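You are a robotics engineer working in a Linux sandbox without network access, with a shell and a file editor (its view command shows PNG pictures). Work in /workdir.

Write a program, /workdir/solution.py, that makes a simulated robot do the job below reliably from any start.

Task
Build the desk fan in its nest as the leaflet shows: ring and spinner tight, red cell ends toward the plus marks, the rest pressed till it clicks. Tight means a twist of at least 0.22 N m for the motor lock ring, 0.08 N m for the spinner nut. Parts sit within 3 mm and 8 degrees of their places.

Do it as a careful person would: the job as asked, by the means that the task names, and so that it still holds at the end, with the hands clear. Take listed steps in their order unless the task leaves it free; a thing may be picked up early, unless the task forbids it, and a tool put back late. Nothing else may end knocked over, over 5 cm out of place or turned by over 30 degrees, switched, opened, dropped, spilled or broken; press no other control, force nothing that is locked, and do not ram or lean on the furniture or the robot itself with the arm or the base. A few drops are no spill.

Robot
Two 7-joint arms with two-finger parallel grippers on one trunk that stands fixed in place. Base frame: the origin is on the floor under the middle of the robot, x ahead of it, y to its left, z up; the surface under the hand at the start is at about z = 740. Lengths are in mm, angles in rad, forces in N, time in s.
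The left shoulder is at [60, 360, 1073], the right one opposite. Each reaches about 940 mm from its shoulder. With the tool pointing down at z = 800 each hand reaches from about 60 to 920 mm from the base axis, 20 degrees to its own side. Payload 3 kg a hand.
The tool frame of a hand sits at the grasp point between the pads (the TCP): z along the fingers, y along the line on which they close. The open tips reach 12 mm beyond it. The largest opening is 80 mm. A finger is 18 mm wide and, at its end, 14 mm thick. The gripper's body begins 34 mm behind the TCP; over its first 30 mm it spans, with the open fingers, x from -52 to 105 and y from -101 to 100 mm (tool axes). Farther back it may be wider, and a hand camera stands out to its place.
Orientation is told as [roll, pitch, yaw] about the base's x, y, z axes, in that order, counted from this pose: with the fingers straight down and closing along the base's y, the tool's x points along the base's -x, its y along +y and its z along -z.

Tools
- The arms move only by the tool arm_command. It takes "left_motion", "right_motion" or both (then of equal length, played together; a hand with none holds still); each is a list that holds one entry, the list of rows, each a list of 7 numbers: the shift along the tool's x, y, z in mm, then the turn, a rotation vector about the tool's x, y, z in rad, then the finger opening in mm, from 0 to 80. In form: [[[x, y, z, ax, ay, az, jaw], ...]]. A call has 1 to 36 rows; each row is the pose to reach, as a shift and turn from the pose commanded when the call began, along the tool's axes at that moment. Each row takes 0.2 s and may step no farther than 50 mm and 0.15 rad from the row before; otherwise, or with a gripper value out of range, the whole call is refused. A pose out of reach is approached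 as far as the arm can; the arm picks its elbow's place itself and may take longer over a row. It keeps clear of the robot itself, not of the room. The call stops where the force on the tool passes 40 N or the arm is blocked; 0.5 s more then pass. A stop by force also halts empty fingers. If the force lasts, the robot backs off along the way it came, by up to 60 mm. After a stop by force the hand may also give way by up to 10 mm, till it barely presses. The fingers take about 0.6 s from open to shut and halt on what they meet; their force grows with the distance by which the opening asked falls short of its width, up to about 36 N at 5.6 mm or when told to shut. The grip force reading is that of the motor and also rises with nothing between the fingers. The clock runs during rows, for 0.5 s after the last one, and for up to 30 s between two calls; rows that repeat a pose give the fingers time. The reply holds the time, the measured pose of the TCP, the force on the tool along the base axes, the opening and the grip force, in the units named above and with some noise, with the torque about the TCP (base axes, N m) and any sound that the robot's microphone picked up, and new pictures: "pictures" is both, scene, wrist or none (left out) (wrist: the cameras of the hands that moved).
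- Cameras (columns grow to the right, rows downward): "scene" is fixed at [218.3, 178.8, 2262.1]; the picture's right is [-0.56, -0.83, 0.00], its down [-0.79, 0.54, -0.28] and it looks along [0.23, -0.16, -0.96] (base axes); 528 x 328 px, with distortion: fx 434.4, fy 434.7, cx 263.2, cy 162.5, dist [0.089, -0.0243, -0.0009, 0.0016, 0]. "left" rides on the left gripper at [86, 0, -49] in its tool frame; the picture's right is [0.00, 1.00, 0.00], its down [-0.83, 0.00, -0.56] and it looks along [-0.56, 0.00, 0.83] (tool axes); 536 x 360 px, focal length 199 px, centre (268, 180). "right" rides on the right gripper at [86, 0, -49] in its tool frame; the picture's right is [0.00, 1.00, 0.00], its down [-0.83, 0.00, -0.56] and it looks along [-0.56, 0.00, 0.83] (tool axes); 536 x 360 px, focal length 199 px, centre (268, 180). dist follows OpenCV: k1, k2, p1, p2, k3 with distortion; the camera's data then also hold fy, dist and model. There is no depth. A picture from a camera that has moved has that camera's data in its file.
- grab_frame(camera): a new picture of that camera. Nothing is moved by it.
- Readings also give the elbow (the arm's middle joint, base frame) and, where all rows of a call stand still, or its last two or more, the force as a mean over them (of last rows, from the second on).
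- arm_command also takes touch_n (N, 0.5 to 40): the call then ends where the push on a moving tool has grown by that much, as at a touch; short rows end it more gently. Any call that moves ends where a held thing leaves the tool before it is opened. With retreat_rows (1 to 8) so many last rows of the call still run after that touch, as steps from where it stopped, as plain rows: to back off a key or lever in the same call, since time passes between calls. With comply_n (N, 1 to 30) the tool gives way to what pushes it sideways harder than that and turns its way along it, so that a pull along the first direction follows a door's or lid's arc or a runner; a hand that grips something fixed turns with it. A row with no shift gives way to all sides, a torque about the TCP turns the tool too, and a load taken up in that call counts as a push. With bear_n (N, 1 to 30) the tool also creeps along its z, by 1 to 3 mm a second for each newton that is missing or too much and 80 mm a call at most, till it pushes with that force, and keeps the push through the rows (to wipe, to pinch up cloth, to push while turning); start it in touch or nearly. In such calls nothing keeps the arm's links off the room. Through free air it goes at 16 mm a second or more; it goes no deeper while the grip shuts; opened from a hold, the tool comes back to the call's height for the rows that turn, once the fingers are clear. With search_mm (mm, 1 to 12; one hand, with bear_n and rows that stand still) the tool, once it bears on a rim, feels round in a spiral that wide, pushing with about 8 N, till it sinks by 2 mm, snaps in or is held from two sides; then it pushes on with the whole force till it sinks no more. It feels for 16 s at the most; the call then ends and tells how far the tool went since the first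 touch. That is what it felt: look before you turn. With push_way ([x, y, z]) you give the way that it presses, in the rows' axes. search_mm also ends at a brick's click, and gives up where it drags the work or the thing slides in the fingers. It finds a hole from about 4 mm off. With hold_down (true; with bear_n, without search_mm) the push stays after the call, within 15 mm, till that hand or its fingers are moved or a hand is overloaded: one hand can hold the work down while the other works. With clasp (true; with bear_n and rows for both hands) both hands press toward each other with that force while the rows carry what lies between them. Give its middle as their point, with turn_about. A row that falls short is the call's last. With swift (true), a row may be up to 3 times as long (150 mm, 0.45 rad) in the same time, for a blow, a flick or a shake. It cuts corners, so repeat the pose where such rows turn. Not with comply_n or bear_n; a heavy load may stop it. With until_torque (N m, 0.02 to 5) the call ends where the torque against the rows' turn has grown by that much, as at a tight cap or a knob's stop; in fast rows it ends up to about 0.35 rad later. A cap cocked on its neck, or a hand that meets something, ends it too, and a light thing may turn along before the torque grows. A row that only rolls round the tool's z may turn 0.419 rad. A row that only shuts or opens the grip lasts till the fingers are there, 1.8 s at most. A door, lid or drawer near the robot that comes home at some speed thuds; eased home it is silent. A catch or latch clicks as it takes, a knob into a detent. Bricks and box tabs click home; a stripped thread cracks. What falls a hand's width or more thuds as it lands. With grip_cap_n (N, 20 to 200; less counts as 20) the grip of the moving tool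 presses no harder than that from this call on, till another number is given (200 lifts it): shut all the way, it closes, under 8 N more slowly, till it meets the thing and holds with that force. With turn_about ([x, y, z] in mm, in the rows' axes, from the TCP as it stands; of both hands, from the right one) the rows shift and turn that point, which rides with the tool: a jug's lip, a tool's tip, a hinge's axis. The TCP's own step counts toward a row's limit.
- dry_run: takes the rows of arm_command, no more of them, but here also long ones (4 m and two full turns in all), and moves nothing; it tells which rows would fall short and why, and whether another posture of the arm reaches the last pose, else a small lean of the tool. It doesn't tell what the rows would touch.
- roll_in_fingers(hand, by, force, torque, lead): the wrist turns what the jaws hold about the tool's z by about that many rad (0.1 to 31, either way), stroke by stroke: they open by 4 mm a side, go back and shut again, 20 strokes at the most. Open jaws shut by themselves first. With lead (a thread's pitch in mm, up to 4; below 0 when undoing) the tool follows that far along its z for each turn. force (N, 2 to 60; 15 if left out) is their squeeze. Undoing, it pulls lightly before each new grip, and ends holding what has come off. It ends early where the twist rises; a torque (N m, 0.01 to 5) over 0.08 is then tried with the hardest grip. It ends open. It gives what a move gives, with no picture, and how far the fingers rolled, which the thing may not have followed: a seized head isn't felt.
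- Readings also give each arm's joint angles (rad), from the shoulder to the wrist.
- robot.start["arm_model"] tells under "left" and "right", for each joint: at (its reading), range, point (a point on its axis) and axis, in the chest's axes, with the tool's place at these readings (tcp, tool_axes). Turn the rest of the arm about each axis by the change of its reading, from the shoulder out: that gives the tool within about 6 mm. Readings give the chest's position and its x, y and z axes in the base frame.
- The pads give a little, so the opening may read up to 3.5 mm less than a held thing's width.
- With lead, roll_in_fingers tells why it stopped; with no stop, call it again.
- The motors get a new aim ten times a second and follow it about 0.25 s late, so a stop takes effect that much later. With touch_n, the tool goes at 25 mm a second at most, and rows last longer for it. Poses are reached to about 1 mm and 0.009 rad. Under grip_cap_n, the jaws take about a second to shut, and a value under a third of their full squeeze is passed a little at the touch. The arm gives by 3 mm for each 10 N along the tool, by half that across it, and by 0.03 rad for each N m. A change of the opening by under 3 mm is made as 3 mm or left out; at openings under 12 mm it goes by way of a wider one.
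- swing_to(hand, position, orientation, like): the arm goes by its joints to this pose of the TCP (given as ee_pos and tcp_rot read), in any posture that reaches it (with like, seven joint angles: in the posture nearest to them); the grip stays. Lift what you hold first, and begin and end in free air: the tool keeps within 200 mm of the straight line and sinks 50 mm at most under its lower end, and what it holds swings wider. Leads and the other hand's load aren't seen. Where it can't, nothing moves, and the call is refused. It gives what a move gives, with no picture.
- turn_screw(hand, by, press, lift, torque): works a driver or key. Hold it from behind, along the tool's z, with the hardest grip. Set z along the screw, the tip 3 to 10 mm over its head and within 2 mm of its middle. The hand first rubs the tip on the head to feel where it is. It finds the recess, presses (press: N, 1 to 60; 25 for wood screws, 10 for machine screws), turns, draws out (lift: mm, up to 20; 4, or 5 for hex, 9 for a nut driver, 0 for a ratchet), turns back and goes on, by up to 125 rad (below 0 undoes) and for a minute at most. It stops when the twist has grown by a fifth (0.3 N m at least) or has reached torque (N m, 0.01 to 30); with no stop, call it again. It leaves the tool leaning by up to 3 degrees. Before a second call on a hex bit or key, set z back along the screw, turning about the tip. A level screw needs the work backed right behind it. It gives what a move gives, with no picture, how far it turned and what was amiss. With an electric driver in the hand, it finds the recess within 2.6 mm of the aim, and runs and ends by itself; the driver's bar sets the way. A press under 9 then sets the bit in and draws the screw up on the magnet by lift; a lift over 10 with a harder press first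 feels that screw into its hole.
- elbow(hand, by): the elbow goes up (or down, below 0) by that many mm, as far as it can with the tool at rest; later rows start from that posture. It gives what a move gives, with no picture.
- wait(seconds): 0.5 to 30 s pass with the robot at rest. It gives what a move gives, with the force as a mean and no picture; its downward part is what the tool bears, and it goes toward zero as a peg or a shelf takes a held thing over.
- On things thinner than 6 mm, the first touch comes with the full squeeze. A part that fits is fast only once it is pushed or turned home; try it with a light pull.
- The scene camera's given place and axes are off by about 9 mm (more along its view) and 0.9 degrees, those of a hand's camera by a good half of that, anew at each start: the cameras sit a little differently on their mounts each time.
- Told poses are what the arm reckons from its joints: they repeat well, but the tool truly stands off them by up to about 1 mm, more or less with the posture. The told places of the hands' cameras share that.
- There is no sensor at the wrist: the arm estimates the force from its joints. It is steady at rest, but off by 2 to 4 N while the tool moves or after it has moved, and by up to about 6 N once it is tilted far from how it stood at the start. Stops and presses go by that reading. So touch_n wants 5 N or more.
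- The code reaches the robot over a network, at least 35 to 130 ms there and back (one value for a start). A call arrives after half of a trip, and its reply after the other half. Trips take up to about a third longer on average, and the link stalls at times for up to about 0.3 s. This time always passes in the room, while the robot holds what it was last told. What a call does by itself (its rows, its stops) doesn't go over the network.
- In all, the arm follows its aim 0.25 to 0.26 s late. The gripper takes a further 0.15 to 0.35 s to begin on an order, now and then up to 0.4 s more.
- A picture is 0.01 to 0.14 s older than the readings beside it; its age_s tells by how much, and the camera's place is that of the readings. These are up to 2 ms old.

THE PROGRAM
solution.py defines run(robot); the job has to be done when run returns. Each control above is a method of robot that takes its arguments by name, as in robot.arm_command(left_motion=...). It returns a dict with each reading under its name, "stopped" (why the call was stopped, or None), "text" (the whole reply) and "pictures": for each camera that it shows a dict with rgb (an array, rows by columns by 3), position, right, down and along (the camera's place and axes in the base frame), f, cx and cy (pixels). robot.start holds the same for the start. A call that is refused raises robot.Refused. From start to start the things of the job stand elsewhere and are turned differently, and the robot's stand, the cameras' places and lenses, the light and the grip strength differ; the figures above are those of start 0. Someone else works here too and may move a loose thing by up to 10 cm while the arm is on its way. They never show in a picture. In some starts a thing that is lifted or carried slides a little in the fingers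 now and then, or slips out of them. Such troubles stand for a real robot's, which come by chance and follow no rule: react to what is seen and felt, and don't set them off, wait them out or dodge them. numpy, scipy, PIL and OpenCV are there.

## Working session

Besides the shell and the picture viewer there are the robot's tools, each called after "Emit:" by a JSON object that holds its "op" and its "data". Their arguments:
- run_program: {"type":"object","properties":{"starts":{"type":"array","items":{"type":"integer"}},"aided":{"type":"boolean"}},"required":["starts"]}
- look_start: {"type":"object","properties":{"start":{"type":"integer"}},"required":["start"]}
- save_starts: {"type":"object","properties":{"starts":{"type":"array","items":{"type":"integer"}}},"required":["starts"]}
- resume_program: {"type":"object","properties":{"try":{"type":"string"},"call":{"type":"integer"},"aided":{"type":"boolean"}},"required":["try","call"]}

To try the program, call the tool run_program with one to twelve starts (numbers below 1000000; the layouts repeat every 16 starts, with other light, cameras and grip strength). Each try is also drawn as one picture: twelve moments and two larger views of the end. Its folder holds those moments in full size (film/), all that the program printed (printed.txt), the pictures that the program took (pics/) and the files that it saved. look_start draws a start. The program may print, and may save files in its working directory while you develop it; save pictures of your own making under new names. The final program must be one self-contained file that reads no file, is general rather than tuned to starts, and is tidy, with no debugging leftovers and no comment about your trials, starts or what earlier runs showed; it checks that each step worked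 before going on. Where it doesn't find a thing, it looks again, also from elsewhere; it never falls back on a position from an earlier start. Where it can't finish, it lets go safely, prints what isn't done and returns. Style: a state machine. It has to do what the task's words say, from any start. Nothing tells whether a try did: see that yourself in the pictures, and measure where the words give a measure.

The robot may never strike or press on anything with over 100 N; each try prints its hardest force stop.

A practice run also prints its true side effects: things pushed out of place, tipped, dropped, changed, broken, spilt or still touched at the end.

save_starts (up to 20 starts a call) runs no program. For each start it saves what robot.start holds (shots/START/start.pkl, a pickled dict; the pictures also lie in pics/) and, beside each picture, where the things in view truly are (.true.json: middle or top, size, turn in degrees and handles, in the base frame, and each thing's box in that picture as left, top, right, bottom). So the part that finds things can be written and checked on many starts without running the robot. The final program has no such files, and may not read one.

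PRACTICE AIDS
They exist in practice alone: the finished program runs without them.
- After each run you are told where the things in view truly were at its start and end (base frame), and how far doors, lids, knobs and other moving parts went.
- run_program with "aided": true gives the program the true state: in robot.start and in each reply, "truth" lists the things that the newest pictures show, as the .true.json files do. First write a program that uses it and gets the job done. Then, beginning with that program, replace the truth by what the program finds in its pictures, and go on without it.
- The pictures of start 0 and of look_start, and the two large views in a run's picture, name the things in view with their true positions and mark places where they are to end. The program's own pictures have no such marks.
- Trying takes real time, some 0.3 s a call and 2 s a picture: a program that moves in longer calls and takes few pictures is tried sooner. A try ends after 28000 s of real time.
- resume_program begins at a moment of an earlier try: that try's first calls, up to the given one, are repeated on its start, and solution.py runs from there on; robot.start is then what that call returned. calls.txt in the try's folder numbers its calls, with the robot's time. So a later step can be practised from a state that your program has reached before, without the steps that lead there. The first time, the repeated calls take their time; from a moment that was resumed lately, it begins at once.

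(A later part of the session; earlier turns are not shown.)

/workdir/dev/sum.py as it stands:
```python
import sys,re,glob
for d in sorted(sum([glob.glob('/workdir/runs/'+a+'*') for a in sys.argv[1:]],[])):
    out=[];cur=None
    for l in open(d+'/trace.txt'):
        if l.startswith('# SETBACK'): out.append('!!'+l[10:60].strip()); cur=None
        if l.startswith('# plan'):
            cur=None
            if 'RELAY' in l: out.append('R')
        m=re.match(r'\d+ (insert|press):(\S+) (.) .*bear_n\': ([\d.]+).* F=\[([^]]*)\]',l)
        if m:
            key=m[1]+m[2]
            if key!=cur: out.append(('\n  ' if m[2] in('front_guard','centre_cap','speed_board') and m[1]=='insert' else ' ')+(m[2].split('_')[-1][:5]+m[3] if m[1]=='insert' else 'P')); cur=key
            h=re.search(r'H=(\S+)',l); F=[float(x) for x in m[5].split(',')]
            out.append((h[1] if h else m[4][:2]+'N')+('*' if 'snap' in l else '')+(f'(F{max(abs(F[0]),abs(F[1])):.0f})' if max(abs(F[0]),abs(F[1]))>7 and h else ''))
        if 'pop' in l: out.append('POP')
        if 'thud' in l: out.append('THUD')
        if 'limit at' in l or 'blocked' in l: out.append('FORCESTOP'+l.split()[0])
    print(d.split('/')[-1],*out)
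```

Emit:
{"op": "run_program", "data": {"starts": [126,127,133,134,135,136,137,138,139,140,141,142]}}

```text
start 126: the program ran to its end; ended at 1100 s after 473 calls; force stops 0; side effects: none; picture: runs/030_start126/film.png
truly, at the start (base frame, mm): fan motor middle [724.0, -381.0, 769.0], turned 32.0 degrees; fan propeller middle [847.0, -213.0, 750.0], turned 84.0 degrees; front guard middle [731.0, 274.0, 763.0], turned -179.0 degrees; speed board middle [521.0, -292.0, 756.0], turned -118.0 degrees; motor lock ring middle [453.0, -64.0, 750.0], turned 118.0 degrees; spinner nut middle [595.0, -123.0, 747.0], turned 159.0 degrees; centre cap middle [553.0, 203.0, 745.0], turned 62.0 degrees; retaining cap middle [836.0, 5.0, 746.0], turned -174.0 degrees; retaining cap middle [547.0, 263.0, 746.0], turned 37.0 degrees; retaining cap middle [490.0, 2.0, 746.0], turned -17.0 degrees; retaining cap middle [459.0, 111.0, 746.0], turned 40.0 degrees; battery cell middle [511.0, -149.0, 749.0], turned -44.0 degrees; battery cell middle [801.0, -341.0, 749.0], turned -62.0 degrees; foot cover middle [596.0, 451.0, 750.0], turned -40.0 degrees; speed knob middle [492.0, 234.0, 748.0], turned -118.0 degrees; desk fan body middle [648.0, 30.0, 773.0], turned -90.0 degrees
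truly, at the end (base frame, mm): fan propeller middle [684.0, 31.0, 788.0], turned 128.0 degrees; front guard middle [685.0, 29.0, 809.0], turned -180.0 degrees; motor lock ring middle [685.0, 30.0, 766.0], turned 94.0 degrees; spinner nut middle [686.0, 30.0, 806.0], turned 175.0 degrees; retaining cap middle [624.0, -32.0, 797.0], turned 7.0 degrees; retaining cap middle [747.0, -32.0, 797.0], turned -35.0 degrees; foot cover middle [561.0, 30.0, 766.0], turned -90.0 degrees; speed knob middle [562.0, 30.0, 784.0], turned -135.0 degrees; desk fan cell holder middle [615.0, -315.0, 745.0], turned -90.0 degrees
The fan is built.
clock 1100.4 calls 473

start 127: the program ran to its end; ended at 1087 s after 451 calls; force stops 0; side effects: none; picture: runs/030_start127/film.png
truly, at the start (base frame, mm): fan motor middle [487.0, 119.0, 769.0], turned -81.0 degrees; fan propeller middle [576.0, -185.0, 750.0], turned 70.0 degrees; front guard middle [695.0, 255.0, 763.0], turned -87.0 degrees; speed board middle [846.0, -180.0, 756.0], turned 118.0 degrees; motor lock ring middle [781.0, -291.0, 750.0], turned 0.0 degrees; spinner nut middle [480.0, -396.0, 747.0], turned 20.0 degrees; centre cap middle [560.0, 309.0, 745.0], turned -58.0 degrees; retaining cap middle [831.0, 194.0, 746.0], turned -146.0 degrees; retaining cap middle [483.0, -39.0, 746.0], turned -172.0 degrees; retaining cap middle [499.0, 256.0, 746.0], turned -167.0 degrees; retaining cap middle [461.0, 235.0, 746.0], turned -61.0 degrees; battery cell middle [491.0, -308.0, 749.0], turned 157.0 degrees; battery cell middle [545.0, -403.0, 749.0], turned -123.0 degrees; foot cover middle [707.0, 454.0, 750.0], turned -24.0 degrees; speed knob middle [573.0, 181.0, 748.0], turned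 80.0 degrees; desk fan cell holder middle [615.0, -315.0, 745.0], turned -90.0 degrees
truly, at the end (base frame, mm): fan propeller middle [685.0, 33.0, 788.0], turned 86.0 degrees; front guard middle [686.0, 30.0, 809.0], turned -90.0 degrees; speed board middle [562.0, 31.0, 771.0], turned 90.0 degrees; motor lock ring middle [685.0, 30.0, 766.0], turned 16.0 degrees; spinner nut middle [685.0, 30.0, 806.0], turned 54.0 degrees; centre cap middle [686.0, 30.0, 832.0], turned -74.0 degrees; retaining cap middle [747.0, 91.0, 797.0], turned 93.0 degrees; retaining cap middle [747.0, -32.0, 797.0], turned 171.0 degrees; retaining cap middle [624.0, 92.0, 797.0], turned 178.0 degrees; retaining cap middle [624.0, -31.0, 797.0], turned -76.0 degrees; foot cover middle [561.0, 30.0, 766.0], turned -90.0 degrees; speed knob middle [562.0, 31.0, 784.0], turned 21.0 degrees; desk fan cell holder middle [615.0, -315.0, 745.0], turned -90.0 degrees
battery cell: the part slipped out of the fingers
The fan is built.
clock 1087.0 calls 451

start 133: the program ran to its end; ended at 1249 s after 563 calls; force stops 0; side effects: none; picture: runs/030_start133/film.png
truly, at the start (base frame, mm): fan motor middle [515.0, 29.0, 769.0], turned -4.0 degrees; fan propeller middle [801.0, -154.0, 750.0], turned 125.0 degrees; front guard middle [836.0, 306.0, 763.0], turned -85.0 degrees; speed board middle [820.0, -291.0, 756.0], turned 60.0 degrees; motor lock ring middle [673.0, -139.0, 750.0], turned -178.0 degrees; spinner nut middle [544.0, -278.0, 747.0], turned 86.0 degrees; centre cap middle [683.0, 542.0, 745.0], turned 8.0 degrees; retaining cap middle [639.0, 229.0, 746.0], turned -26.0 degrees; retaining cap middle [604.0, 390.0, 746.0], turned 151.0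 degrees; retaining cap middle [542.0, 370.0, 746.0], turned 46.0 degrees; retaining cap middle [507.0, 235.0, 746.0], turned 8.0 degrees; battery cell middle [545.0, -201.0, 749.0], turned -72.0 degrees; battery cell middle [745.0, -396.0, 749.0], turned 112.0 degrees; foot cover middle [687.0, 446.0, 750.0], turned 3.0 degrees; speed knob middle [681.0, 327.0, 748.0], turned -133.0 degrees; desk fan body middle [698.0, 80.0, 773.0], turned -90.0 degrees
truly, at the end (base frame, mm): fan propeller middle [733.0, 80.0, 788.0], turned 139.0 degrees; front guard middle [735.0, 79.0, 809.0], turned -90.0 degrees; centre cap middle [735.0, 79.0, 832.0], turned -38.0 degrees; retaining cap middle [797.0, 141.0, 797.0], turned -56.0 degrees; retaining cap middle [674.0, 141.0, 797.0], turned -179.0 degrees; retaining cap middle [674.0, 18.0, 797.0], turned 13.0 degrees; retaining cap middle [797.0, 18.0, 797.0], turned -38.0 degrees; foot cover middle [611.0, 79.0, 766.0], turned -90.0 degrees; speed knob middle [612.0, 79.0, 784.0], turned -163.0 degrees
front guard: it does not go into its place
The fan is built.
clock 1249.0 calls 563

start 134: the program ran to its end; ended at 1049 s after 437 calls; force stops 1, the hardest at 40 N; side effects: none; picture: runs/030_start134/film.png
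truly, at the start (base frame, mm): fan motor middle [426.0, -73.0, 769.0], turned 150.0 degrees; fan propeller middle [619.0, -106.0, 750.0], turned -137.0 degrees; front guard middle [544.0, 352.0, 763.0], turned -85.0 degrees; speed board middle [367.0, -146.0, 756.0], turned -132.0 degrees; motor lock ring middle [567.0, -315.0, 750.0], turned 135.0 degrees; spinner nut middle [311.0, -140.0, 747.0], turned -85.0 degrees; centre cap middle [321.0, 345.0, 745.0], turned -113.0 degrees; retaining cap middle [342.0, -7.0, 746.0], turned -40.0 degrees; retaining cap middle [396.0, 391.0, 746.0], turned 142.0 degrees; retaining cap middle [659.0, 303.0, 746.0], turned 166.0 degrees; retaining cap middle [339.0, 297.0, 746.0], turned -56.0 degrees; battery cell middle [485.0, -109.0, 749.0], turned -77.0 degrees; battery cell middle [378.0, -359.0, 749.0], turned 25.0 degrees; foot cover middle [460.0, 527.0, 750.0], turned -169.0 degrees; speed knob middle [417.0, 290.0, 748.0], turned 58.0 degrees; desk fan cell holder middle [465.0, -215.0, 745.0], turned -90.0 degrees
truly, at the end (base frame, mm): fan propeller middle [534.0, 127.0, 788.0], turned -122.0 degrees; front guard middle [535.0, 129.0, 809.0], turned -90.0 degrees; speed board middle [411.0, 130.0, 771.0], turned -90.0 degrees; motor lock ring middle [535.0, 129.0, 766.0], turned 158.0 degrees; retaining cap middle [473.0, 68.0, 797.0], turned 7.0 degrees; retaining cap middle [474.0, 191.0, 797.0], turned -74.0 degrees; foot cover middle [411.0, 130.0, 766.0], turned 90.0 degrees
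The fan is built.
clock 1048.7 calls 437

start 135: the program ran to its end; ended at 1144 s after 495 calls; force stops 0; side effects: none; picture: runs/030_start135/film.png
truly, at the start (base frame, mm): fan motor middle [462.0, 121.0, 769.0], turned 121.0 degrees; fan propeller middle [702.0, -30.0, 750.0], turned -75.0 degrees; front guard middle [785.0, 408.0, 763.0], turned -68.0 degrees; speed board middle [748.0, -153.0, 756.0], turned -75.0 degrees; motor lock ring middle [867.0, -184.0, 750.0], turned -15.0 degrees; spinner nut middle [730.0, -227.0, 747.0], turned -99.0 degrees; centre cap middle [592.0, 432.0, 745.0], turned 73.0 degrees; retaining cap middle [498.0, 375.0, 746.0], turned 96.0 degrees; retaining cap middle [483.0, 204.0, 746.0], turned -133.0 degrees; retaining cap middle [512.0, 519.0, 746.0], turned -153.0 degrees; retaining cap middle [485.0, 475.0, 746.0], turned 79.0 degrees; battery cell middle [829.0, 61.0, 749.0], turned 32.0 degrees; battery cell middle [504.0, -67.0, 749.0], turned 54.0 degrees; foot cover middle [596.0, 593.0, 750.0], turned -71.0 degrees; speed knob middle [734.0, 559.0, 748.0], turned -134.0 degrees; desk fan body middle [648.0, 180.0, 773.0], turned -90.0 degrees
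truly, at the end (base frame, mm): front guard middle [685.0, 179.0, 809.0], turned -90.0 degrees; retaining cap middle [747.0, 240.0, 797.0], turned -118.0 degrees; foot cover middle [561.0, 179.0, 766.0], turned -90.0 degrees; speed knob middle [562.0, 179.0, 784.0], turned -164.0 degrees
front guard: it is not where it was seen
The fan is built.
clock 1144.3 calls 495

start 136: the program ran to its end; ended at 1084 s after 463 calls; force stops 0; side effects: none; picture: runs/030_start136/film.png
truly, at the start (base frame, mm): fan motor middle [429.0, -135.0, 769.0], turned 79.0 degrees; fan propeller middle [741.0, -111.0, 750.0], turned -29.0 degrees; front guard middle [709.0, 360.0, 763.0], turned -92.0 degrees; speed board middle [559.0, -40.0, 756.0], turned -59.0 degrees; motor lock ring middle [434.0, 69.0, 750.0], turned 60.0 degrees; spinner nut middle [448.0, -208.0, 747.0], turned -68.0 degrees; centre cap middle [421.0, 356.0, 745.0], turned 147.0 degrees; retaining cap middle [487.0, 474.0, 746.0], turned -13.0 degrees; retaining cap middle [554.0, 280.0, 746.0], turned 178.0 degrees; retaining cap middle [518.0, 427.0, 746.0], turned -177.0 degrees; retaining cap middle [406.0, 444.0, 746.0], turned -60.0 degrees; battery cell middle [603.0, -353.0, 749.0], turned -37.0 degrees; battery cell middle [754.0, -313.0, 749.0], turned -62.0 degrees; foot cover middle [651.0, 497.0, 750.0], turned -2.0 degrees; speed knob middle [481.0, 264.0, 748.0], turned 29.0 degrees; desk fan cell holder middle [565.0, -215.0, 745.0], turned -90.0 degrees
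truly, at the end (base frame, mm): fan propeller middle [639.0, 128.0, 788.0], turned -13.0 degrees; front guard middle [635.0, 129.0, 809.0], turned -90.0 degrees; speed board middle [511.0, 129.0, 771.0], turned -90.0 degrees; motor lock ring middle [635.0, 129.0, 766.0], turned -38.0 degrees; centre cap middle [635.0, 129.0, 832.0], turned 131.0 degrees; retaining cap middle [574.0, 191.0, 797.0], turned -43.0 degrees; retaining cap middle [697.0, 190.0, 797.0], turned 147.0 degrees; retaining cap middle [697.0, 67.0, 797.0], turned 153.0 degrees; retaining cap middle [574.0, 68.0, 797.0], turned -104.0 degrees; foot cover middle [511.0, 129.0, 766.0], turned -90.0 degrees; speed knob middle [511.0, 129.0, 784.0], turned 88.0 degrees
battery cell: the part slipped out of the fingers
The fan is built.
clock 1083.6 calls 463

start 137: the program ran to its end; ended at 1044 s after 445 calls; force stops 0; side effects: none; picture: runs/030_start137/film.png
truly, at the start (base frame, mm): fan motor middle [425.0, 284.0, 769.0], turned 172.0 degrees; fan propeller middle [609.0, -114.0, 750.0], turned -72.0 degrees; front guard middle [614.0, 356.0, 763.0], turned 180.0 degrees; speed board middle [629.0, -283.0, 756.0], turned 70.0 degrees; motor lock ring middle [452.0, -113.0, 750.0], turned 51.0 degrees; spinner nut middle [301.0, -192.0, 747.0], turned 172.0 degrees; centre cap middle [330.0, 214.0, 745.0], turned 79.0 degrees; retaining cap middle [363.0, 432.0, 746.0], turned -15.0 degrees; retaining cap middle [412.0, -20.0, 746.0], turned -159.0 degrees; retaining cap middle [422.0, 413.0, 746.0], turned -41.0 degrees; retaining cap middle [473.0, 302.0, 746.0], turned 162.0 degrees; battery cell middle [655.0, 13.0, 749.0], turned -101.0 degrees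; battery cell middle [383.0, -312.0, 749.0], turned 172.0 degrees; foot cover middle [499.0, 494.0, 750.0], turned 169.0 degrees; speed knob middle [344.0, 328.0, 748.0], turned 35.0 degrees; desk fan cell holder middle [465.0, -215.0, 745.0], turned -90.0 degrees
truly, at the end (base frame, mm): fan propeller middle [537.0, 127.0, 788.0], turned -58.0 degrees; front guard middle [536.0, 130.0, 809.0], turned 180.0 degrees; speed board middle [412.0, 130.0, 771.0], turned 90.0 degrees; spinner nut middle [535.0, 129.0, 806.0], turned -142.0 degrees; centre cap middle [536.0, 130.0, 832.0], turned 33.0 degrees; retaining cap middle [474.0, 68.0, 797.0], turned -166.0 degrees; retaining cap middle [474.0, 191.0, 797.0], turned -71.0 degrees; retaining cap middle [597.0, 191.0, 797.0], turned 147.0 degrees; foot cover middle [411.0, 130.0, 766.0], turned 90.0 degrees; speed knob middle [412.0, 130.0, 784.0], turned 21.0 degrees
The fan is built.
clock 1043.9 calls 445

start 138: the program ran to its end; ended at 3284 s after 690 calls; force stops 0; side effects: none; picture: runs/030_start138/film.png
truly, at the start (base frame, mm): fan motor middle [418.0, -44.0, 769.0], turned -61.0 degrees; fan propeller middle [767.0, -171.0, 750.0], turned 170.0 degrees; front guard middle [692.0, 234.0, 763.0], turned 96.0 degrees; speed board middle [472.0, -132.0, 756.0], turned -3.0 degrees; motor lock ring middle [415.0, 69.0, 750.0], turned 27.0 degrees; spinner nut middle [566.0, -229.0, 747.0], turned 154.0 degrees; centre cap middle [398.0, 185.0, 745.0], turned -4.0 degrees; retaining cap middle [451.0, 390.0, 746.0], turned -25.0 degrees; retaining cap middle [382.0, 7.0, 746.0], turned -119.0 degrees; retaining cap middle [495.0, -193.0, 746.0], turned -51.0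 degrees; retaining cap middle [544.0, 254.0, 746.0], turned 17.0 degrees; battery cell middle [787.0, -350.0, 749.0], turned -60.0 degrees; battery cell middle [420.0, -310.0, 749.0], turned 46.0 degrees; foot cover middle [648.0, 387.0, 750.0], turned 9.0 degrees; speed knob middle [651.0, 495.0, 748.0], turned 52.0 degrees; desk fan body middle [598.0, 30.0, 773.0], turned -90.0 degrees
truly, at the end (base frame, mm): fan propeller middle [636.0, 32.0, 788.0], turned 59.0 degrees; front guard middle [635.0, 29.0, 809.0], turned 90.0 degrees; speed board middle [472.0, -132.0, 756.0], turned -3.0 degrees; motor lock ring middle [635.0, 30.0, 766.0], turned 24.0 degrees; spinner nut middle [634.0, 30.0, 806.0], turned -93.0 degrees; centre cap middle [635.0, 29.0, 832.0], turned -4.0 degrees; retaining cap middle [573.0, -31.0, 797.0], turned -71.0 degrees; retaining cap middle [574.0, 92.0, 797.0], turned -104.0 degrees; retaining cap middle [696.0, -32.0, 797.0], turned -36.0 degrees; battery cell middle [511.0, 89.0, 759.0], turned -89.0 degrees; battery cell middle [511.0, -29.0, 759.0], turned -90.0 degrees; foot cover middle [648.0, 387.0, 750.0], turned 9.0 degrees; speed knob middle [651.0, 495.0, 748.0], turned 52.0 degrees; desk fan cell holder middle [565.0, -315.0, 745.0], turned -90.0 degrees
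spinner nut: it has stuck, and is taken out again
spinner nut: it has stuck, and is taken out again
spinner nut: it has stuck, and is taken out again
battery cell: it is not in its place
battery cell: it is nowhere to be seen
battery cell: it is nowhere to be seen
battery cell: it is nowhere to be seen
battery cell: it is nowhere to be seen
battery cell: it is nowhere to be seen
battery cell: it is nowhere to be seen
Not done: battery cell, speed board, foot cover, speed knob
clock 3283.7 calls 690

start 139: the program ran to its end; ended at 1194 s after 513 calls; force stops 0; side effects: none; picture: runs/030_start139/film.png
truly, at the start (base frame, mm): fan motor middle [693.0, -275.0, 769.0], turned -31.0 degrees; fan propeller middle [862.0, -260.0, 750.0], turned 117.0 degrees; front guard middle [663.0, 295.0, 763.0], turned -84.0 degrees; speed board middle [705.0, -140.0, 756.0], turned -93.0 degrees; motor lock ring middle [541.0, -203.0, 750.0], turned 149.0 degrees; spinner nut middle [463.0, -85.0, 747.0], turned 142.0 degrees; centre cap middle [683.0, 488.0, 745.0], turned -108.0 degrees; retaining cap middle [445.0, -31.0, 746.0], turned 16.0 degrees; retaining cap middle [517.0, 193.0, 746.0], turned -125.0 degrees; retaining cap middle [467.0, 225.0, 746.0], turned 17.0 degrees; retaining cap middle [817.0, 80.0, 746.0], turned -135.0 degrees; battery cell middle [619.0, -206.0, 749.0], turned 105.0 degrees; battery cell middle [509.0, -301.0, 749.0], turned 56.0 degrees; foot cover middle [531.0, 366.0, 750.0], turned -90.0 degrees; speed knob middle [450.0, 86.0, 748.0], turned -135.0 degrees; desk fan cell holder middle [615.0, -315.0, 745.0], turned -90.0 degrees
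truly, at the end (base frame, mm): fan propeller middle [683.0, 29.0, 788.0], turned 177.0 degrees; front guard middle [686.0, 29.0, 809.0], turned -90.0 degrees; speed board middle [561.0, 29.0, 771.0], turned -90.0 degrees; motor lock ring middle [685.0, 29.0, 766.0], turned 146.0 degrees; spinner nut middle [686.0, 29.0, 806.0], turned 144.0 degrees; centre cap middle [686.0, 29.0, 832.0], turned -154.0 degrees; retaining cap middle [747.0, -33.0, 797.0], turned 2.0 degrees; retaining cap middle [624.0, 91.0, 797.0], turned -125.0 degrees; retaining cap middle [624.0, -32.0, 797.0], turned 3.0 degrees; retaining cap middle [747.0, 90.0, 797.0], turned -102.0 degrees; foot cover middle [561.0, 29.0, 766.0], turned -90.0 degrees; speed knob middle [561.0, 29.0, 784.0], turned -150.0 degrees; desk fan cell holder middle [615.0, -315.0, 745.0], turned -90.0 degrees
foot cover: the part slipped out of the fingers
foot cover: it is nowhere to be seen
foot cover: the part slipped out of the fingers
The fan is built.
clock 1194.3 calls 513

start 140: the program ran to its end; ended at 441 s after 199 calls; force stops 0; side effects: none; picture: runs/030_start140/film.png
truly, at the start (base frame, mm): fan motor middle [373.0, 239.0, 769.0], turned 147.0 degrees; fan propeller middle [643.0, -38.0, 750.0], turned -77.0 degrees; front guard middle [646.0, 389.0, 763.0], turned 7.0 degrees; speed board middle [375.0, -157.0, 756.0], turned 81.0 degrees; motor lock ring middle [474.0, -290.0, 750.0], turned 48.0 degrees; spinner nut middle [411.0, 25.0, 747.0], turned 1.0 degrees; centre cap middle [467.0, 424.0, 745.0], turned -80.0 degrees; retaining cap middle [468.0, 615.0, 746.0], turned -166.0 degrees; retaining cap middle [361.0, 123.0, 746.0], turned 68.0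 degrees; retaining cap middle [360.0, 8.0, 746.0], turned 40.0 degrees; retaining cap middle [453.0, 562.0, 746.0], turned -43.0 degrees; battery cell middle [475.0, -4.0, 749.0], turned -49.0 degrees; battery cell middle [449.0, -82.0, 749.0], turned 150.0 degrees; foot cover middle [632.0, 552.0, 750.0], turned 160.0 degrees; speed knob middle [458.0, 349.0, 748.0], turned 134.0 degrees; desk fan cell holder middle [515.0, -165.0, 745.0], turned -90.0 degrees
truly, at the end (base frame, mm): fan motor middle [474.0, -290.0, 775.0], turned 59.0 degrees; fan propeller middle [643.0, -38.0, 750.0], turned -77.0 degrees; front guard middle [646.0, 389.0, 763.0], turned 7.0 degrees; speed board middle [374.0, -157.0, 756.0], turned 82.0 degrees; motor lock ring middle [474.0, -290.0, 768.0], turned 49.0 degrees; spinner nut middle [411.0, 25.0, 747.0], turned 1.0 degrees; centre cap middle [467.0, 424.0, 745.0], turned -80.0 degrees; retaining cap middle [468.0, 615.0, 746.0], turned -166.0 degrees; retaining cap middle [361.0, 123.0, 746.0], turned 68.0 degrees; retaining cap middle [360.0, 8.0, 746.0], turned 40.0 degrees; retaining cap middle [453.0, 562.0, 746.0], turned -43.0 degrees; battery cell middle [475.0, -4.0, 749.0], turned -49.0 degrees; battery cell middle [449.0, -82.0, 749.0], turned 150.0 degrees; foot cover middle [632.0, 552.0, 750.0], turned 160.0 degrees; speed knob middle [458.0, 349.0, 748.0], turned 134.0 degrees; desk fan body middle [442.0, -272.0, 771.0], turned -119.0 degrees
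motor lock ring: it meets something above its place
motor lock ring: it is nowhere to be seen
motor lock ring: it is nowhere to be seen
motor lock ring: it is nowhere to be seen
motor lock ring: it is nowhere to be seen
motor lock ring: it is nowhere to be seen
motor lock ring: it is nowhere to be seen
Not done: motor lock ring, fan propeller, spinner nut, front guard, retaining cap, retaining cap, retaining cap, retaining cap, centre cap, battery cell, battery cell, speed board, foot cover, speed knob
clock 440.7 calls 199

start 141: the program ran to its end; ended at 1251 s after 508 calls; force stops 0; side effects: none; picture: runs/030_start141/film.png
truly, at the start (base frame, mm): fan motor middle [527.0, 28.0, 769.0], turned 44.0 degrees; fan propeller middle [755.0, -138.0, 750.0], turned -79.0 degrees; front guard middle [807.0, 325.0, 763.0], turned -3.0 degrees; speed board middle [864.0, -186.0, 756.0], turned -102.0 degrees; motor lock ring middle [768.0, -360.0, 750.0], turned -18.0 degrees; spinner nut middle [587.0, -174.0, 747.0], turned -104.0 degrees; centre cap middle [562.0, 358.0, 745.0], turned -10.0 degrees; retaining cap middle [655.0, -108.0, 746.0], turned 60.0 degrees; retaining cap middle [677.0, 288.0, 746.0], turned 110.0 degrees; retaining cap middle [620.0, -76.0, 746.0], turned 178.0 degrees; retaining cap middle [583.0, 229.0, 746.0], turned 175.0 degrees; battery cell middle [556.0, -345.0, 749.0], turned -97.0 degrees; battery cell middle [816.0, -272.0, 749.0], turned 93.0 degrees; foot cover middle [792.0, 502.0, 750.0], turned -150.0 degrees; speed knob middle [521.0, 156.0, 748.0], turned -105.0 degrees; desk fan body middle [698.0, 80.0, 773.0], turned -90.0 degrees
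truly, at the end (base frame, mm): fan propeller middle [738.0, 77.0, 788.0], turned -62.0 degrees; front guard middle [736.0, 80.0, 809.0], turned 0.0 degrees; speed board middle [612.0, 80.0, 771.0], turned -90.0 degrees; motor lock ring middle [736.0, 80.0, 766.0], turned -23.0 degrees; centre cap middle [736.0, 80.0, 832.0], turned -26.0 degrees; retaining cap middle [797.0, 18.0, 797.0], turned 45.0 degrees; retaining cap middle [797.0, 141.0, 797.0], turned 98.0 degrees; retaining cap middle [674.0, 18.0, 797.0], turned 178.0 degrees; retaining cap middle [674.0, 141.0, 797.0], turned -170.0 degrees; foot cover middle [612.0, 80.0, 766.0], turned -90.0 degrees; speed knob middle [612.0, 80.0, 784.0], turned -105.0 degrees
spinner nut: it is not where it was seen
foot cover: the part slipped out of the fingers
The fan is built.
clock 1250.7 calls 508

start 142: the program ran to its end; ended at 1078 s after 439 calls; force stops 0; side effects: none; picture: runs/030_start142/film.png
truly, at the start (base frame, mm): fan motor middle [724.0, -381.0, 769.0], turned 32.0 degrees; fan propeller middle [847.0, -213.0, 750.0], turned 84.0 degrees; front guard middle [731.0, 274.0, 763.0], turned -179.0 degrees; speed board middle [521.0, -292.0, 756.0], turned -118.0 degrees; motor lock ring middle [453.0, -64.0, 750.0], turned 118.0 degrees; spinner nut middle [595.0, -123.0, 747.0], turned 159.0 degrees; centre cap middle [553.0, 203.0, 745.0], turned 62.0 degrees; retaining cap middle [836.0, 5.0, 746.0], turned -174.0 degrees; retaining cap middle [547.0, 263.0, 746.0], turned 37.0 degrees; retaining cap middle [490.0, 3.0, 746.0], turned -17.0 degrees; retaining cap middle [459.0, 111.0, 746.0], turned 40.0 degrees; battery cell middle [511.0, -149.0, 749.0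], turned -44.0 degrees; battery cell middle [801.0, -341.0, 749.0], turned -62.0 degrees; foot cover middle [596.0, 452.0, 750.0], turned -40.0 degrees; speed knob middle [492.0, 234.0, 748.0], turned -118.0 degrees; desk fan body middle [648.0, 30.0, 773.0], turned -90.0 degrees
truly, at the end (base frame, mm): fan propeller middle [683.0, 32.0, 788.0], turned 129.0 degrees; front guard middle [686.0, 30.0, 809.0], turned 180.0 degrees; motor lock ring middle [686.0, 30.0, 766.0], turned 95.0 degrees; spinner nut middle [686.0, 30.0, 806.0], turned 175.0 degrees; centre cap middle [686.0, 30.0, 832.0], turned 47.0 degrees; retaining cap middle [624.0, -32.0, 797.0], turned 8.0 degrees; retaining cap middle [747.0, -32.0, 797.0], turned -32.0 degrees; retaining cap middle [624.0, 91.0, 797.0], turned 38.0 degrees; foot cover middle [562.0, 30.0, 766.0], turned -90.0 degrees; speed knob middle [562.0, 30.0, 784.0], turned -133.0 degrees; desk fan cell holder middle [615.0, -315.0, 745.0], turned -90.0 degrees
The fan is built.
clock 1078.2 calls 439
```

```bash
cd /workdir; python3 dev/sum.py 030; grep -nE "motor" runs/030_start140/trace.txt | grep -vE "calibrate|locate|survey:" | head -70 | cut -c1-260
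```

```text
030_start126  motorr 12.9 12.8 11.9 11.1(F8)  P 8N  ringr 4.2  P 8N  proper 0.1 0.1  P 8N  nutr 5.5  P 8N 
  guardl 0.1 0.1  P 8N R  capl -2.0* -2.2  capr 7.3 7.4 7.3 0.1 -0.7*  capl -0.9* -0.9  capl -0.8* -0.8 
  capr 0.7 -0.6*  celll 5.0  P 8N*  cellr 6.0  P 8N* 
  boardr 5.4 5.4 7.8 5.2 5.2 4.3 -0.6(F7)  P 8N  coverl 0.1  P 8N 30N*  knobl 0.4 -0.7*
030_start127  motorr -0.1 -0.2  P 8N  ringr 4.0  P 8N  proper -0.1 -0.1  P 8N  nutr 5.7  P 8N 
  guardl -0.0 -0.0  P 8N  capl 1.4 0.2*  capr -0.2 -0.4  P 8N*  capl 1.5 0.5*(F7)  capl 0.0 -0.8* 
  capl 0.2 -0.7*  cellr 5.6  P 8N 22N* !!carry the part slipped out of the fingers  cellr 5.2  P 8N* 
  boardr -0.2 -0.2  P 8N  coverl 0.6  P 8N 30N*  knobr -0.1 -1.3*
030_start133  motorl -0.1 -0.1  P 8N R  ringl 4.6  P 8N  proper 6.6 -0.2  P 8N R  nutl 5.2  P 8N 
  guardl 13.1 12.9 12.9 12.7 12.9 12.8 12.8 12.7 12.7 12.7 12.8 12.7 12.6 12.9 12.6 12.9 12.8 !!insert it does not go into its place 
  guardl -0.1 -0.2  P 8N  capl 0.7 -0.4*  capl 0.3 -1.0*  capl -0.8* -0.8  capl 0.1 -0.8* 
  capl 1.0 -0.3*  cellr 5.7  P 8N*  cellr 5.6  P 8N 22N* 
  boardr -0.3 -0.3  P 8N  coverl 0.8  P 8N 30N*  knobl 7.9 7.8 0.2 -0.8*
030_start134  motorl -0.1 -0.1  P 8N  ringr 4.2  P 8N  propel 0.2 0.2  P 8N  nutl 5.1  P 8N 
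  guardl -0.2 -0.4  P 8N  capl -1.6* -2.0  capl -0.3* -1.3  capr 0.2 -0.9*  capl 0.5 -0.5* 
  capr 0.5 -0.2*  celll 5.0  P 8N*  celll 5.8  P 8N* 
  boardl -0.1 -0.2  P 8N  coverl 1.4  P 8N 30N* FORCESTOP395  knobr 8.1 7.9 8.4 8.1 0.5 -0.5*
030_start135  motorl 0.9 -0.2  P 8N R  ringl 4.0  P 8N  propel -0.2 -0.2  P 8N R  nutl 5.6  P 8N !!approach it is not where it was seen 
  guardl 0.3 0.2  P 8N  capl 0.1 -1.4*  capl -0.2 -1.8*  capl 1.0 0.0*  capl -0.0 -1.2* 
  capl 0.5 -0.2*  celll 6.0  P 8N 22N* R  celll 6.8  P 8N 22N* 
  boardr 5.0 -0.9  P 8N  coverl 1.0  P 8N 30N*  knobl 0.2 -0.1  P 8N 25N*
030_start136  motorl 11.0 -0.0  P 8N  ringr 4.3  P 8N  proper -0.1 -0.1  P 8N  nutr 6.0  P 8N 
  guardl -0.1 -0.2  P 8N  capl -1.1 -2.2*  capl -1.5* -2.1  capl 0.8 0.1*  capl -1.2 -2.2* 
  capl 4.1 4.1 4.1 4.0 3.3* 3.3  P 8N  cellr 8.1  P 8N 22N* !!carry the part slipped out of the fingers  celll 5.7  P 8N* 
  boardl -0.8 -0.9  P 8N  coverl 1.2  P 8N 30N*  knobl 0.4 -0.7*
030_start137  motorr 13.0 13.0 11.2 4.6  P 8N  ringr 4.0  P 8N  propel 13.9 -0.2  P 8N  nutl 5.7  P 8N 
  guardl 0.3 0.3  P 8N  capl -0.1 -1.1  P 8N 13N*  capl -0.4 -2.2*  capl 0.1 -1.2*  capl 0.2 -0.6* 
  capr -0.5* -0.6(F8)  celll 5.5  P 8N 22N*  celll 6.4  P 8N 22N* 
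  boardr -0.7 -0.7  P 8N  coverl 1.1  P 8N 30N*  knobr 0.6 0.1  P 8N 25N*
030_start138  motorr 0.1 0.1  P 8N  ringl 4.2  P 8N  proper 0.1 0.1  P 8N  nutr 5.3 !!take_out it has stuck, and is taken out again  nutr 5.2 !!take_out it has stuck, and is taken out again  nutr 5.0 !!take_out it has stuck, and is taken out again  nutl 5.4  P 8N 
  guardl 0.0 0.0  P 8N  capl -0.1 -1.2*  capl -0.1 -1.2*  capl -0.1 -1.1*  capl 0.0 -1.0* 
  capl 0.0 -1.2* R  celll 5.7  P 8N 22N*  cellr 6.7  P 8N 22N* !!press it is not in its place !!choose it is nowhere to be seen !!choose it is nowhere to be seen !!choose it is nowhere to be seen !!choose it is nowhere to be seen !!choose it is nowhere to be seen !!choose it is nowhere to be seen
030_start139  motorr 12.6 12.5 10.7 -0.2(F7)  P 8N  ringr 3.9  P 8N  proper -0.0 -0.1  P 8N  nutr 5.4  P 8N 
  guardl 0.0 0.0  P 8N  capl 0.6 -1.4*  capr -0.5 -1.6*  capl 0.1 -0.7*  capl 0.3 -0.7* 
  capl 3.6* 3.6  P 8N  cellr 13.0 5.5  P 8N* R  cellr 4.9  P 8N* 
  boardr -0.3 -0.3  P 8N !!carry the part slipped out of the fingers !!choose it is nowhere to be seen !!carry the part slipped out of the fingers  coverl 0.8  P 8N 30N*  knobr 0.4 0.1  P 8N 25N*
030_start140  motorr -0.1 -0.1  P 8N  ringr 7.0 7.0(F9) 7.1(F14) 6.9(F12) 8.6 7.9 7.6(F13) !!insert it meets something above its place !!choose it is nowhere to be seen !!choose it is nowhere to be seen !!choose it is nowhere to be seen !!choose it is nowhere to be seen !!choose it is nowhere to be seen !!choose it is nowhere to be seen
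030_start141  motorl 11.4 11.4(F7)  P 8N 20N R  ringl 3.9  P 8N  proper 6.2 0.1  P 8N !!approach it is not where it was seen  nutl 5.1  P 8N 
  guardl -0.2 -0.3(F8)  P 8N  capl -1.0* -1.1(F8)  capl 0.1 -1.2*  capl 0.3 -0.9*  capr -1.0 -2.1* 
  capl 0.7 -0.5*  cellr 13.8 5.0  P 8N*  cellr 7.0  P 8N* 
  boardr 4.9 -0.2  P 8N THUD !!carry the part slipped out of the fingers  coverl 0.9  P 8N 30N*  knobl 0.3 -0.8*
030_start142  motorr -0.2 -0.2  P 8N  ringr 4.5  P 8N  proper -0.2 -0.2  P 8N  nutr 6.3  P 8N 
  guardl -0.0 -0.0  P 8N R  capl 0.3 -1.8*  capr 0.1 -1.5*  capl 0.5 -0.5*  capl 0.2 -0.7* 
  capr 0.6 -0.9*  cellr 5.7  P 8N 22N*  cellr 5.9  P 8N 22N* 
  boardr 0.0 0.0  P 8N  coverl 0.6  P 8N 30N*  knobl 0.4 -0.8*
58:# survey [(' guard', 0, 646, 387, 4.74), (' cover', 0, 633, 550, 1.49), ('peller', 0, 642, -36, 1.22), (' board', 0, 375, -156, 1.87), ('k ring', 0, 474, -289, 1.5), (' motor', 0, 373, 238, 1.4), ('y cell', 0, 449, -80, 1.22), ('y cell', 0, 476, -4, 1.08), 
59:56 choose:fan_motor l t=118.9 n=5  p=[400.6, 560.2, 1050.2] r=[-0.002, 0.003, 0.002] F=[0.1, -0.3, -1.1] Tz=0.01 w=80.0 q3=-0.297 
61:57 measure:fan_motor r t=123.4 n=19  p=[480.4, 180.3, 888.8] r=[-0.002, 0.0, -0.002] F=[0.9, 0.6, -2.0] Tz=-0.09 w=80.0 q3=0.129 
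62:58 measure:fan_motor r t=124.3 n=2 {'pictures': 'wrist'} p=[481.1, 180.4, 859.3] r=[-0.002, 0.0, -0.002] F=[0.5, 1.2, -1.1] Tz=-0.17 w=80.0 q3=0.124 
64:59 approach:fan_motor r t=125.1 n=1  p=[481.2, 180.2, 889.3] r=[-0.003, 0.0, -0.002] F=[0.3, 0.9, -1.5] Tz=-0.11 w=80.0 q3=0.129 
65:60 approach:fan_motor r t=127.7 n=10  p=[404.7, 289.9, 890.1] r=[0.004, 0.004, 1.009] F=[0.5, 1.0, 1.4] Tz=-0.06 w=80.0 q3=0.321 
66:61 approach:fan_motor r t=128.8 n=3 {'pictures': 'wrist'} p=[404.7, 290.0, 840.2] r=[0.004, 0.002, 1.007] F=[1.6, 0.2, -0.3] Tz=-0.01 w=80.0 q3=0.304 
67:62 approach:fan_motor r t=130.0 n=3 {'pictures': 'wrist'} p=[372.8, 238.4, 829.8] r=[-0.002, -0.003, 1.013] F=[-0.6, -0.4, -0.3] Tz=-0.01 w=80.0 q3=0.311 
68:63 pick:fan_motor r t=131.4 n=1  p=[372.6, 238.7, 815.7] r=[-0.001, -0.002, 0.99] F=[-0.3, -0.2, 0.2] Tz=-0.04 w=44.1 q3=0.298 
69:64 pick:fan_motor r t=134.2 n=11 {'touch_n': 12} p=[373.3, 238.8, 774.3] r=[-0.001, -0.002, 0.99] F=[0.3, 0.6, 0.2] Tz=0.09 w=44.1 q3=0.274 
70:65 pick:fan_motor r t=135.1 n=2 {'touch_n': 12} p=[373.2, 238.8, 768.6] r=[-0.001, -0.002, 0.99] F=[0.6, 0.2, 0.1] Tz=-0.08 w=44.1 q3=0.272 
71:66 pick:fan_motor r t=136.7 n=3  p=[373.2, 238.9, 768.8] r=[-0.001, -0.002, 0.99] F=[0.5, 0.2, 0.2] Tz=-0.08 w=27.3 q3=0.272 
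72:67 carry:fan_motor r t=138.4 n=6  p=[373.4, 238.6, 840.2] r=[-0.001, -0.004, 0.99] F=[1.2, 0.1, -0.5] Tz=-0.11 w=27.3 q3=0.311 H=62.4 
73:68 carry:fan_motor r t=141.0 n=10  p=[586.4, 180.0, 839.7] r=[-0.002, 0.002, 0.002] F=[-0.4, -0.6, 0.0] Tz=0.04 w=27.3 q3=0.087 H=61.9 
74:69 insert:fan_motor r t=142.5 n=5  p=[586.5, 179.8, 807.7] r=[-0.002, 0.002, -0.007] F=[-0.3, -1.0, -1.6] Tz=-0.01 w=27.3 q3=0.082 H=29.9 
75:70 insert:fan_motor r t=144.3 n=6 {'touch_n': 9} p=[586.2, 180.6, 794.5] r=[-0.002, 0.002, -0.007] F=[0.5, 0.5, -1.8] Tz=-0.01 w=27.3 q3=0.082 H=16.7 
76:71 insert:fan_motor r t=146.6 n=9 {'touch_n': 7} p=[586.5, 180.5, 777.8] r=[-0.002, 0.002, -0.007] F=[0.8, -0.6, 0.1] Tz=-0.05 w=27.3 q3=0.079 H=0.0 
77:72 insert:fan_motor r t=148.4 n=6 {'bear_n': 8} p=[586.6, 180.7, 777.7] r=[-0.002, 0.0, -0.007] F=[-2.1, -3.7, 7.1] Tz=-0.05 w=27.3 q3=0.079 H=-0.1 
78:73 insert:fan_motor r t=150.5 n=8 {'bear_n': 12.0} p=[586.6, 180.7, 777.7] r=[0.0, -0.002, -0.007] F=[-4.0, -5.4, 12.3] Tz=-0.03 w=27.3 q3=0.079 H=-0.1 
79:74 insert:fan_motor r t=152.9 n=3  p=[586.6, 180.6, 777.8] r=[0.0, -0.002, -0.007] F=[0.8, -0.3, 0.3] Tz=0.0 w=35.1 q3=0.079 
80:75 insert:fan_motor r t=154.9 n=7  p=[585.9, 180.2, 822.0] r=[0.0, -0.002, -0.007] F=[0.6, -0.1, -0.3] Tz=-0.13 w=35.1 q3=0.082 
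81:76 insert:fan_motor r t=155.6 n=1  p=[586.8, 180.6, 829.0] r=[0.0, -0.002, -0.007] F=[1.0, 0.0, -0.3] Tz=0.0 w=35.1 q3=0.082 
83:77 press:fan_motor r t=156.9 n=1  p=[586.4, 180.5, 840.6] r=[0.0, -0.002, 0.002] F=[0.6, -1.0, 0.9] Tz=-0.01 w=0.0 q3=0.086 
84:78 press:fan_motor r t=157.9 n=2 {'touch_n': 9} p=[586.3, 180.2, 828.5] r=[-0.002, 0.0, -0.007] F=[0.2, -0.5, 0.8] Tz=0.06 w=0.0 q3=0.082 
85:79 press:fan_motor r t=160.5 n=10 {'bear_n': 8} p=[586.4, 180.6, 818.8] r=[0.002, -0.003, -0.007] F=[-0.8, -1.5, 7.8] Tz=-0.08 w=0.0 q3=0.08 
86:80 press:fan_motor r t=162.0 n=5  p=[586.1, 180.1, 844.4] r=[-0.002, 0.0, -0.007] F=[-0.5, 0.8, -0.6] Tz=-0.05 w=0.0 q3=0.084 
88:81 measure:motor_lock_ring r t=163.1 n=2  p=[585.8, 179.5, 889.9] r=[-0.002, 0.0, -0.007] F=[0.1, 0.5, 0.3] Tz=-0.12 w=0.0 q3=0.087 
89:82 measure:motor_lock_ring r t=166.4 n=14  p=[462.4, 200.7, 889.7] r=[-0.007, 0.0, 1.569] F=[0.5, -0.7, -0.7] Tz=-0.12 w=80.0 q3=0.394 
90:83 measure:motor_lock_ring r t=167.4 n=2 {'pictures': 'wrist'} p=[462.0, 200.2, 859.4] r=[0.004, 0.004, 1.567] F=[-0.7, 0.0, 1.1] Tz=-0.04 w=80.0 q3=0.382 
92:84 approach:motor_lock_ring r t=168.2 n=1  p=[461.9, 199.9, 889.5] r=[0.002, 0.002, 1.567] F=[-1.3, -0.8, -0.1] Tz=-0.08 w=80.0 q3=0.398 
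93:85 approach:motor_lock_ring r t=171.1 n=12  p=[506.0, -237.8, 889.3] r=[0.007, -0.004, 1.049] F=[0.8, -0.3, -1.4] Tz=-0.12 w=80.0 q3=0.22 
94:86 approach:motor_lock_ring r t=172.5 n=3 {'pictures': 'wrist'} p=[505.6, -237.9, 801.5] r=[0.002, -0.003, 1.048] F=[-0.5, -0.6, -1.0] Tz=-0.14 w=80.0 q3=0.162 
95:87 approach:motor_lock_ring r t=173.8 n=3 {'pictures': 'wrist'} p=[475.5, -289.2, 791.1] r=[0.002, -0.003, 1.048] F=[0.1, 0.4, -0.4] Tz=-0.04 w=80.0 q3=0.141 
96:88 pick:motor_lock_ring r t=175.3 n=1  p=[474.7, -288.8, 777.7] r=[-0.003, 0.004, 1.049] F=[0.4, 0.2, -0.6] Tz=-0.02 w=67.9 q3=0.103 
97:89 pick:motor_lock_ring r t=176.8 n=5 {'touch_n': 12} p=[475.0, -288.7, 763.1] r=[-0.003, 0.004, 1.049] F=[-0.1, 0.9, -0.2] Tz=-0.04 w=67.9 q3=0.079 
98:90 pick:motor_lock_ring r t=177.8 n=2 {'touch_n': 12} p=[474.7, -288.6, 758.3] r=[0.002, -0.004, 1.049] F=[-0.2, 0.2, 0.5] Tz=-0.11 w=67.9 q3=0.089 
99:91 pick:motor_lock_ring r t=179.8 n=3  p=[474.6, -288.6, 758.2] r=[0.0, -0.004, 1.049] F=[-0.4, 0.0, 0.5] Tz=-0.03 w=51.9 q3=0.086 
100:92 carry:motor_lock_ring r t=181.6 n=6  p=[474.2, -288.7, 836.8] r=[0.0, -0.004, 1.049] F=[0.2, -0.7, 0.8] Tz=-0.04 w=51.9 q3=0.218 H=62.6 
101:93 carry:motor_lock_ring r t=185.3 n=16  p=[586.5, 181.8, 836.4] r=[-0.001, -0.001, 1.567] F=[-0.3, 1.2, -1.1] Tz=-0.09 w=51.9 q3=0.332 H=62.2 
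102:94 insert:motor_lock_ring r t=186.9 n=5  p=[586.5, 181.8, 796.3] r=[-0.001, -0.001, 1.567] F=[-0.2, 0.8, -0.6] Tz=-0.07 w=51.9 q3=0.318 H=22.1 
103:95 insert:motor_lock_ring r t=188.6 n=6 {'touch_n': 9} p=[586.2, 181.5, 783.8] r=[-0.001, -0.001, 1.567] F=[0.1, 0.1, -1.3] Tz=0.05 w=51.9 q3=0.312 H=9.6 
104:96 insert:motor_lock_ring r t=191.2 n=10 {'bear_n': 6} p=[585.7, 181.4, 781.2] r=[0.0, 0.0, 1.567] F=[-3.8, -2.4, 4.3] Tz=-0.02 w=51.9 q3=0.312 H=7.0 
105:97 insert:motor_lock_ring r t=191.9 n=1  p=[585.7, 181.3, 781.2] r=[0.002, -0.003, 1.576] F=[-4.2, -0.9, -1.2] Tz=-0.09 w=51.9 q3=0.314 H=7.0 
106:98 insert:motor_lock_ring r t=192.7 n=1 {'touch_n': 9} p=[585.7, 181.3, 781.3] r=[0.001, -0.005, 1.569] F=[-5.1, -2.9, -4.7] Tz=-0.04 w=51.9 q3=0.314 H=7.1 
107:99 insert:motor_lock_ring r t=195.2 n=10 {'bear_n': 6} p=[586.1, 181.6, 781.2] r=[0.002, -0.005, 1.567] F=[-8.7, -7.2, 4.7] Tz=-0.09 w=51.9 q3=0.314 H=7.0 
108:100 insert:motor_lock_ring r t=196.0 n=1  p=[586.1, 181.7, 781.3] r=[0.005, -0.002, 1.567] F=[-9.4, -9.0, 0.6] Tz=-0.08 w=51.9 q3=0.314 H=7.1 
109:101 insert:motor_lock_ring r t=196.7 n=1 {'touch_n': 9} p=[586.1, 181.8, 781.5] r=[0.005, 0.002, 1.567] F=[-8.4, -9.9, -1.9] Tz=-0.08 w=51.9 q3=0.312 H=7.3 
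110:102 insert:motor_lock_ring r t=199.3 n=10 {'bear_n': 6} p=[586.1, 181.9, 781.3] r=[0.005, -0.002, 1.565] F=[-11.4, -13.6, 4.8] Tz=-0.05 w=51.9 q3=0.312 H=7.1 
111:103 insert:motor_lock_ring r t=200.0 n=1  p=[585.9, 181.8, 781.3] r=[-0.002, -0.004, 1.571] F=[-9.5, -10.7, 1.5] Tz=-0.02 w=51.9 q3=0.311 H=7.1 
112:104 insert:motor_lock_ring r t=200.8 n=1 {'touch_n': 9} p=[585.6, 181.9, 783.1] r=[-0.005, -0.005, 1.571] F=[-5.6, -8.6, -2.3] Tz=-0.01 w=51.9 q3=0.311 H=8.9 
113:105 insert:motor_lock_ring r t=203.3 n=10 {'bear_n': 6} p=[585.7, 182.0, 781.1] r=[-0.002, -0.005, 1.571] F=[-8.0, -11.7, 5.7] Tz=-0.07 w=51.9 q3=0.312 H=6.9 
114:106 insert:motor_lock_ring r t=204.1 n=1  p=[585.7, 182.0, 781.2] r=[0.0, -0.007, 1.569] F=[-5.6, -7.3, -0.9] Tz=-0.05 w=51.9 q3=0.314 H=7.0 
115:107 insert:motor_lock_ring r t=204.8 n=1 {'touch_n': 9} p=[585.8, 182.1, 782.9] r=[-0.002, -0.004, 1.569] F=[-5.3, -5.1, -1.5] Tz=0.01 w=51.9 q3=0.311 H=8.7 
116:108 insert:motor_lock_ring r t=207.4 n=10 {'bear_n': 6} p=[589.0, 184.6, 782.8] r=[-0.007, -0.01, 1.571] F=[-0.2, -0.8, 6.1] Tz=-0.02 w=51.9 q3=0.311 H=8.6 
117:109 insert:motor_lock_ring r t=208.4 n=2  p=[585.4, 180.6, 782.0] r=[-0.011, -0.007, 1.571] F=[0.5, 3.8, 0.0] Tz=-0.17 w=51.9 q3=0.307 H=7.8 
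118:110 insert:motor_lock_ring r t=209.2 n=1 {'touch_n': 9} p=[585.5, 180.5, 782.3] r=[-0.005, -0.003, 1.571] F=[-3.1, 1.5, 0.1] Tz=-0.25 w=51.9 q3=0.309 H=8.1 
119:111 insert:motor_lock_ring r t=211.7 n=10 {'bear_n': 6} p=[585.9, 180.9, 782.1] r=[-0.002, -0.004, 1.569] F=[-5.9, -1.4, 8.2] Tz=-0.18 w=51.9 q3=0.311 H=7.9 
120:112 insert:motor_lock_ring r t=212.5 n=1  p=[585.9, 181.0, 782.1] r=[0.002, -0.002, 1.564] F=[-6.1, 1.2, 2.5] Tz=-0.18 w=51.9 q3=0.311 H=7.9 
121:113 insert:motor_lock_ring r t=213.2 n=1 {'touch_n': 9} p=[586.1, 181.0, 781.9] r=[0.004, -0.002, 1.572] F=[-11.0, -3.8, 3.0] Tz=-0.1 w=51.9 q3=0.312 H=7.7 
122:114 insert:motor_lock_ring r t=215.8 n=10 {'bear_n': 6} p=[586.1, 181.1, 781.8] r=[0.011, -0.003, 1.572] F=[-13.0, -6.0, 7.6] Tz=-0.09 w=51.9 q3=0.316 H=7.6 
123:115 insert:motor_lock_ring r t=216.5 n=1  p=[586.1, 181.2, 781.7] r=[0.012, -0.002, 1.564] F=[-12.3, -3.1, 1.3] Tz=-0.1 w=51.9 q3=0.314 H=7.5 
124:116 insert:motor_lock_ring r t=217.4 n=1 {'touch_n': 9} p=[585.9, 181.1, 781.5] r=[0.009, 0.0, 1.569] F=[-0.3, 0.4, 0.5] Tz=-0.04 w=51.9 q3=0.312 H=7.3 stopped in row 1 (right hand): the force on the tool changed by as much as was asked; the commanded pose
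126:117 carry:motor_lock_ring r t=219.0 n=5  p=[586.7, 181.5, 836.9] r=[0.009, 0.002, 1.569] F=[0.1, 0.4, -2.1] Tz=0.03 w=51.9 q3=0.332 H=78.7 
127:118 carry:motor_lock_ring r t=222.8 n=16  p=[472.7, -288.8, 837.9] r=[0.004, -0.003, 1.047] F=[-0.4, -0.5, -1.4] Tz=-0.04 w=51.9 q3=0.23 H=79.7 
128:119 set_down:motor_lock_ring r t=224.7 n=7  p=[476.1, -287.4, 778.2] r=[0.019, -0.005, 1.047] F=[-3.6, -0.1, 16.5] Tz=0.06 w=51.9 q3=0.166 H=20.0 
129:120 set_down:motor_lock_ring r t=225.4 n=1  p=[476.0, -287.0, 777.3] r=[-0.014, -0.009, 1.049] F=[-0.5, 2.0, 27.2] Tz=-0.02 w=51.9 q3=0.113 H=19.1 
130:121 set_down:motor_lock_ring r t=226.7 n=11 {'touch_n': 6} p=[475.1, -288.1, 777.2] r=[-0.014, -0.009, 1.049] F=[1.0, -0.2, -0.3] Tz=-0.12 w=51.9 q3=0.112 H=19.0 stopped in row 3 (right hand): the force on the tool changed by as much as was asked; the comm
131:122 set_down:motor_lock_ring r t=228.0 n=3  p=[474.2, -288.3, 777.1] r=[-0.019, -0.002, 1.049] F=[0.4, -0.2, 0.3] Tz=-0.1 w=69.0 q3=0.093 
132:123 set_down:motor_lock_ring r t=229.5 n=5  p=[474.2, -288.4, 806.3] r=[-0.019, -0.002, 1.049] F=[1.3, 0.5, 0.0] Tz=-0.01 w=69.0 q3=0.152 
133:124 set_down:motor_lock_ring r t=231.1 n=3  p=[474.4, -288.4, 806.4] r=[-0.019, -0.002, 1.049] F=[1.2, 0.2, -0.3] Tz=0.02 w=76.8 q3=0.152 
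```

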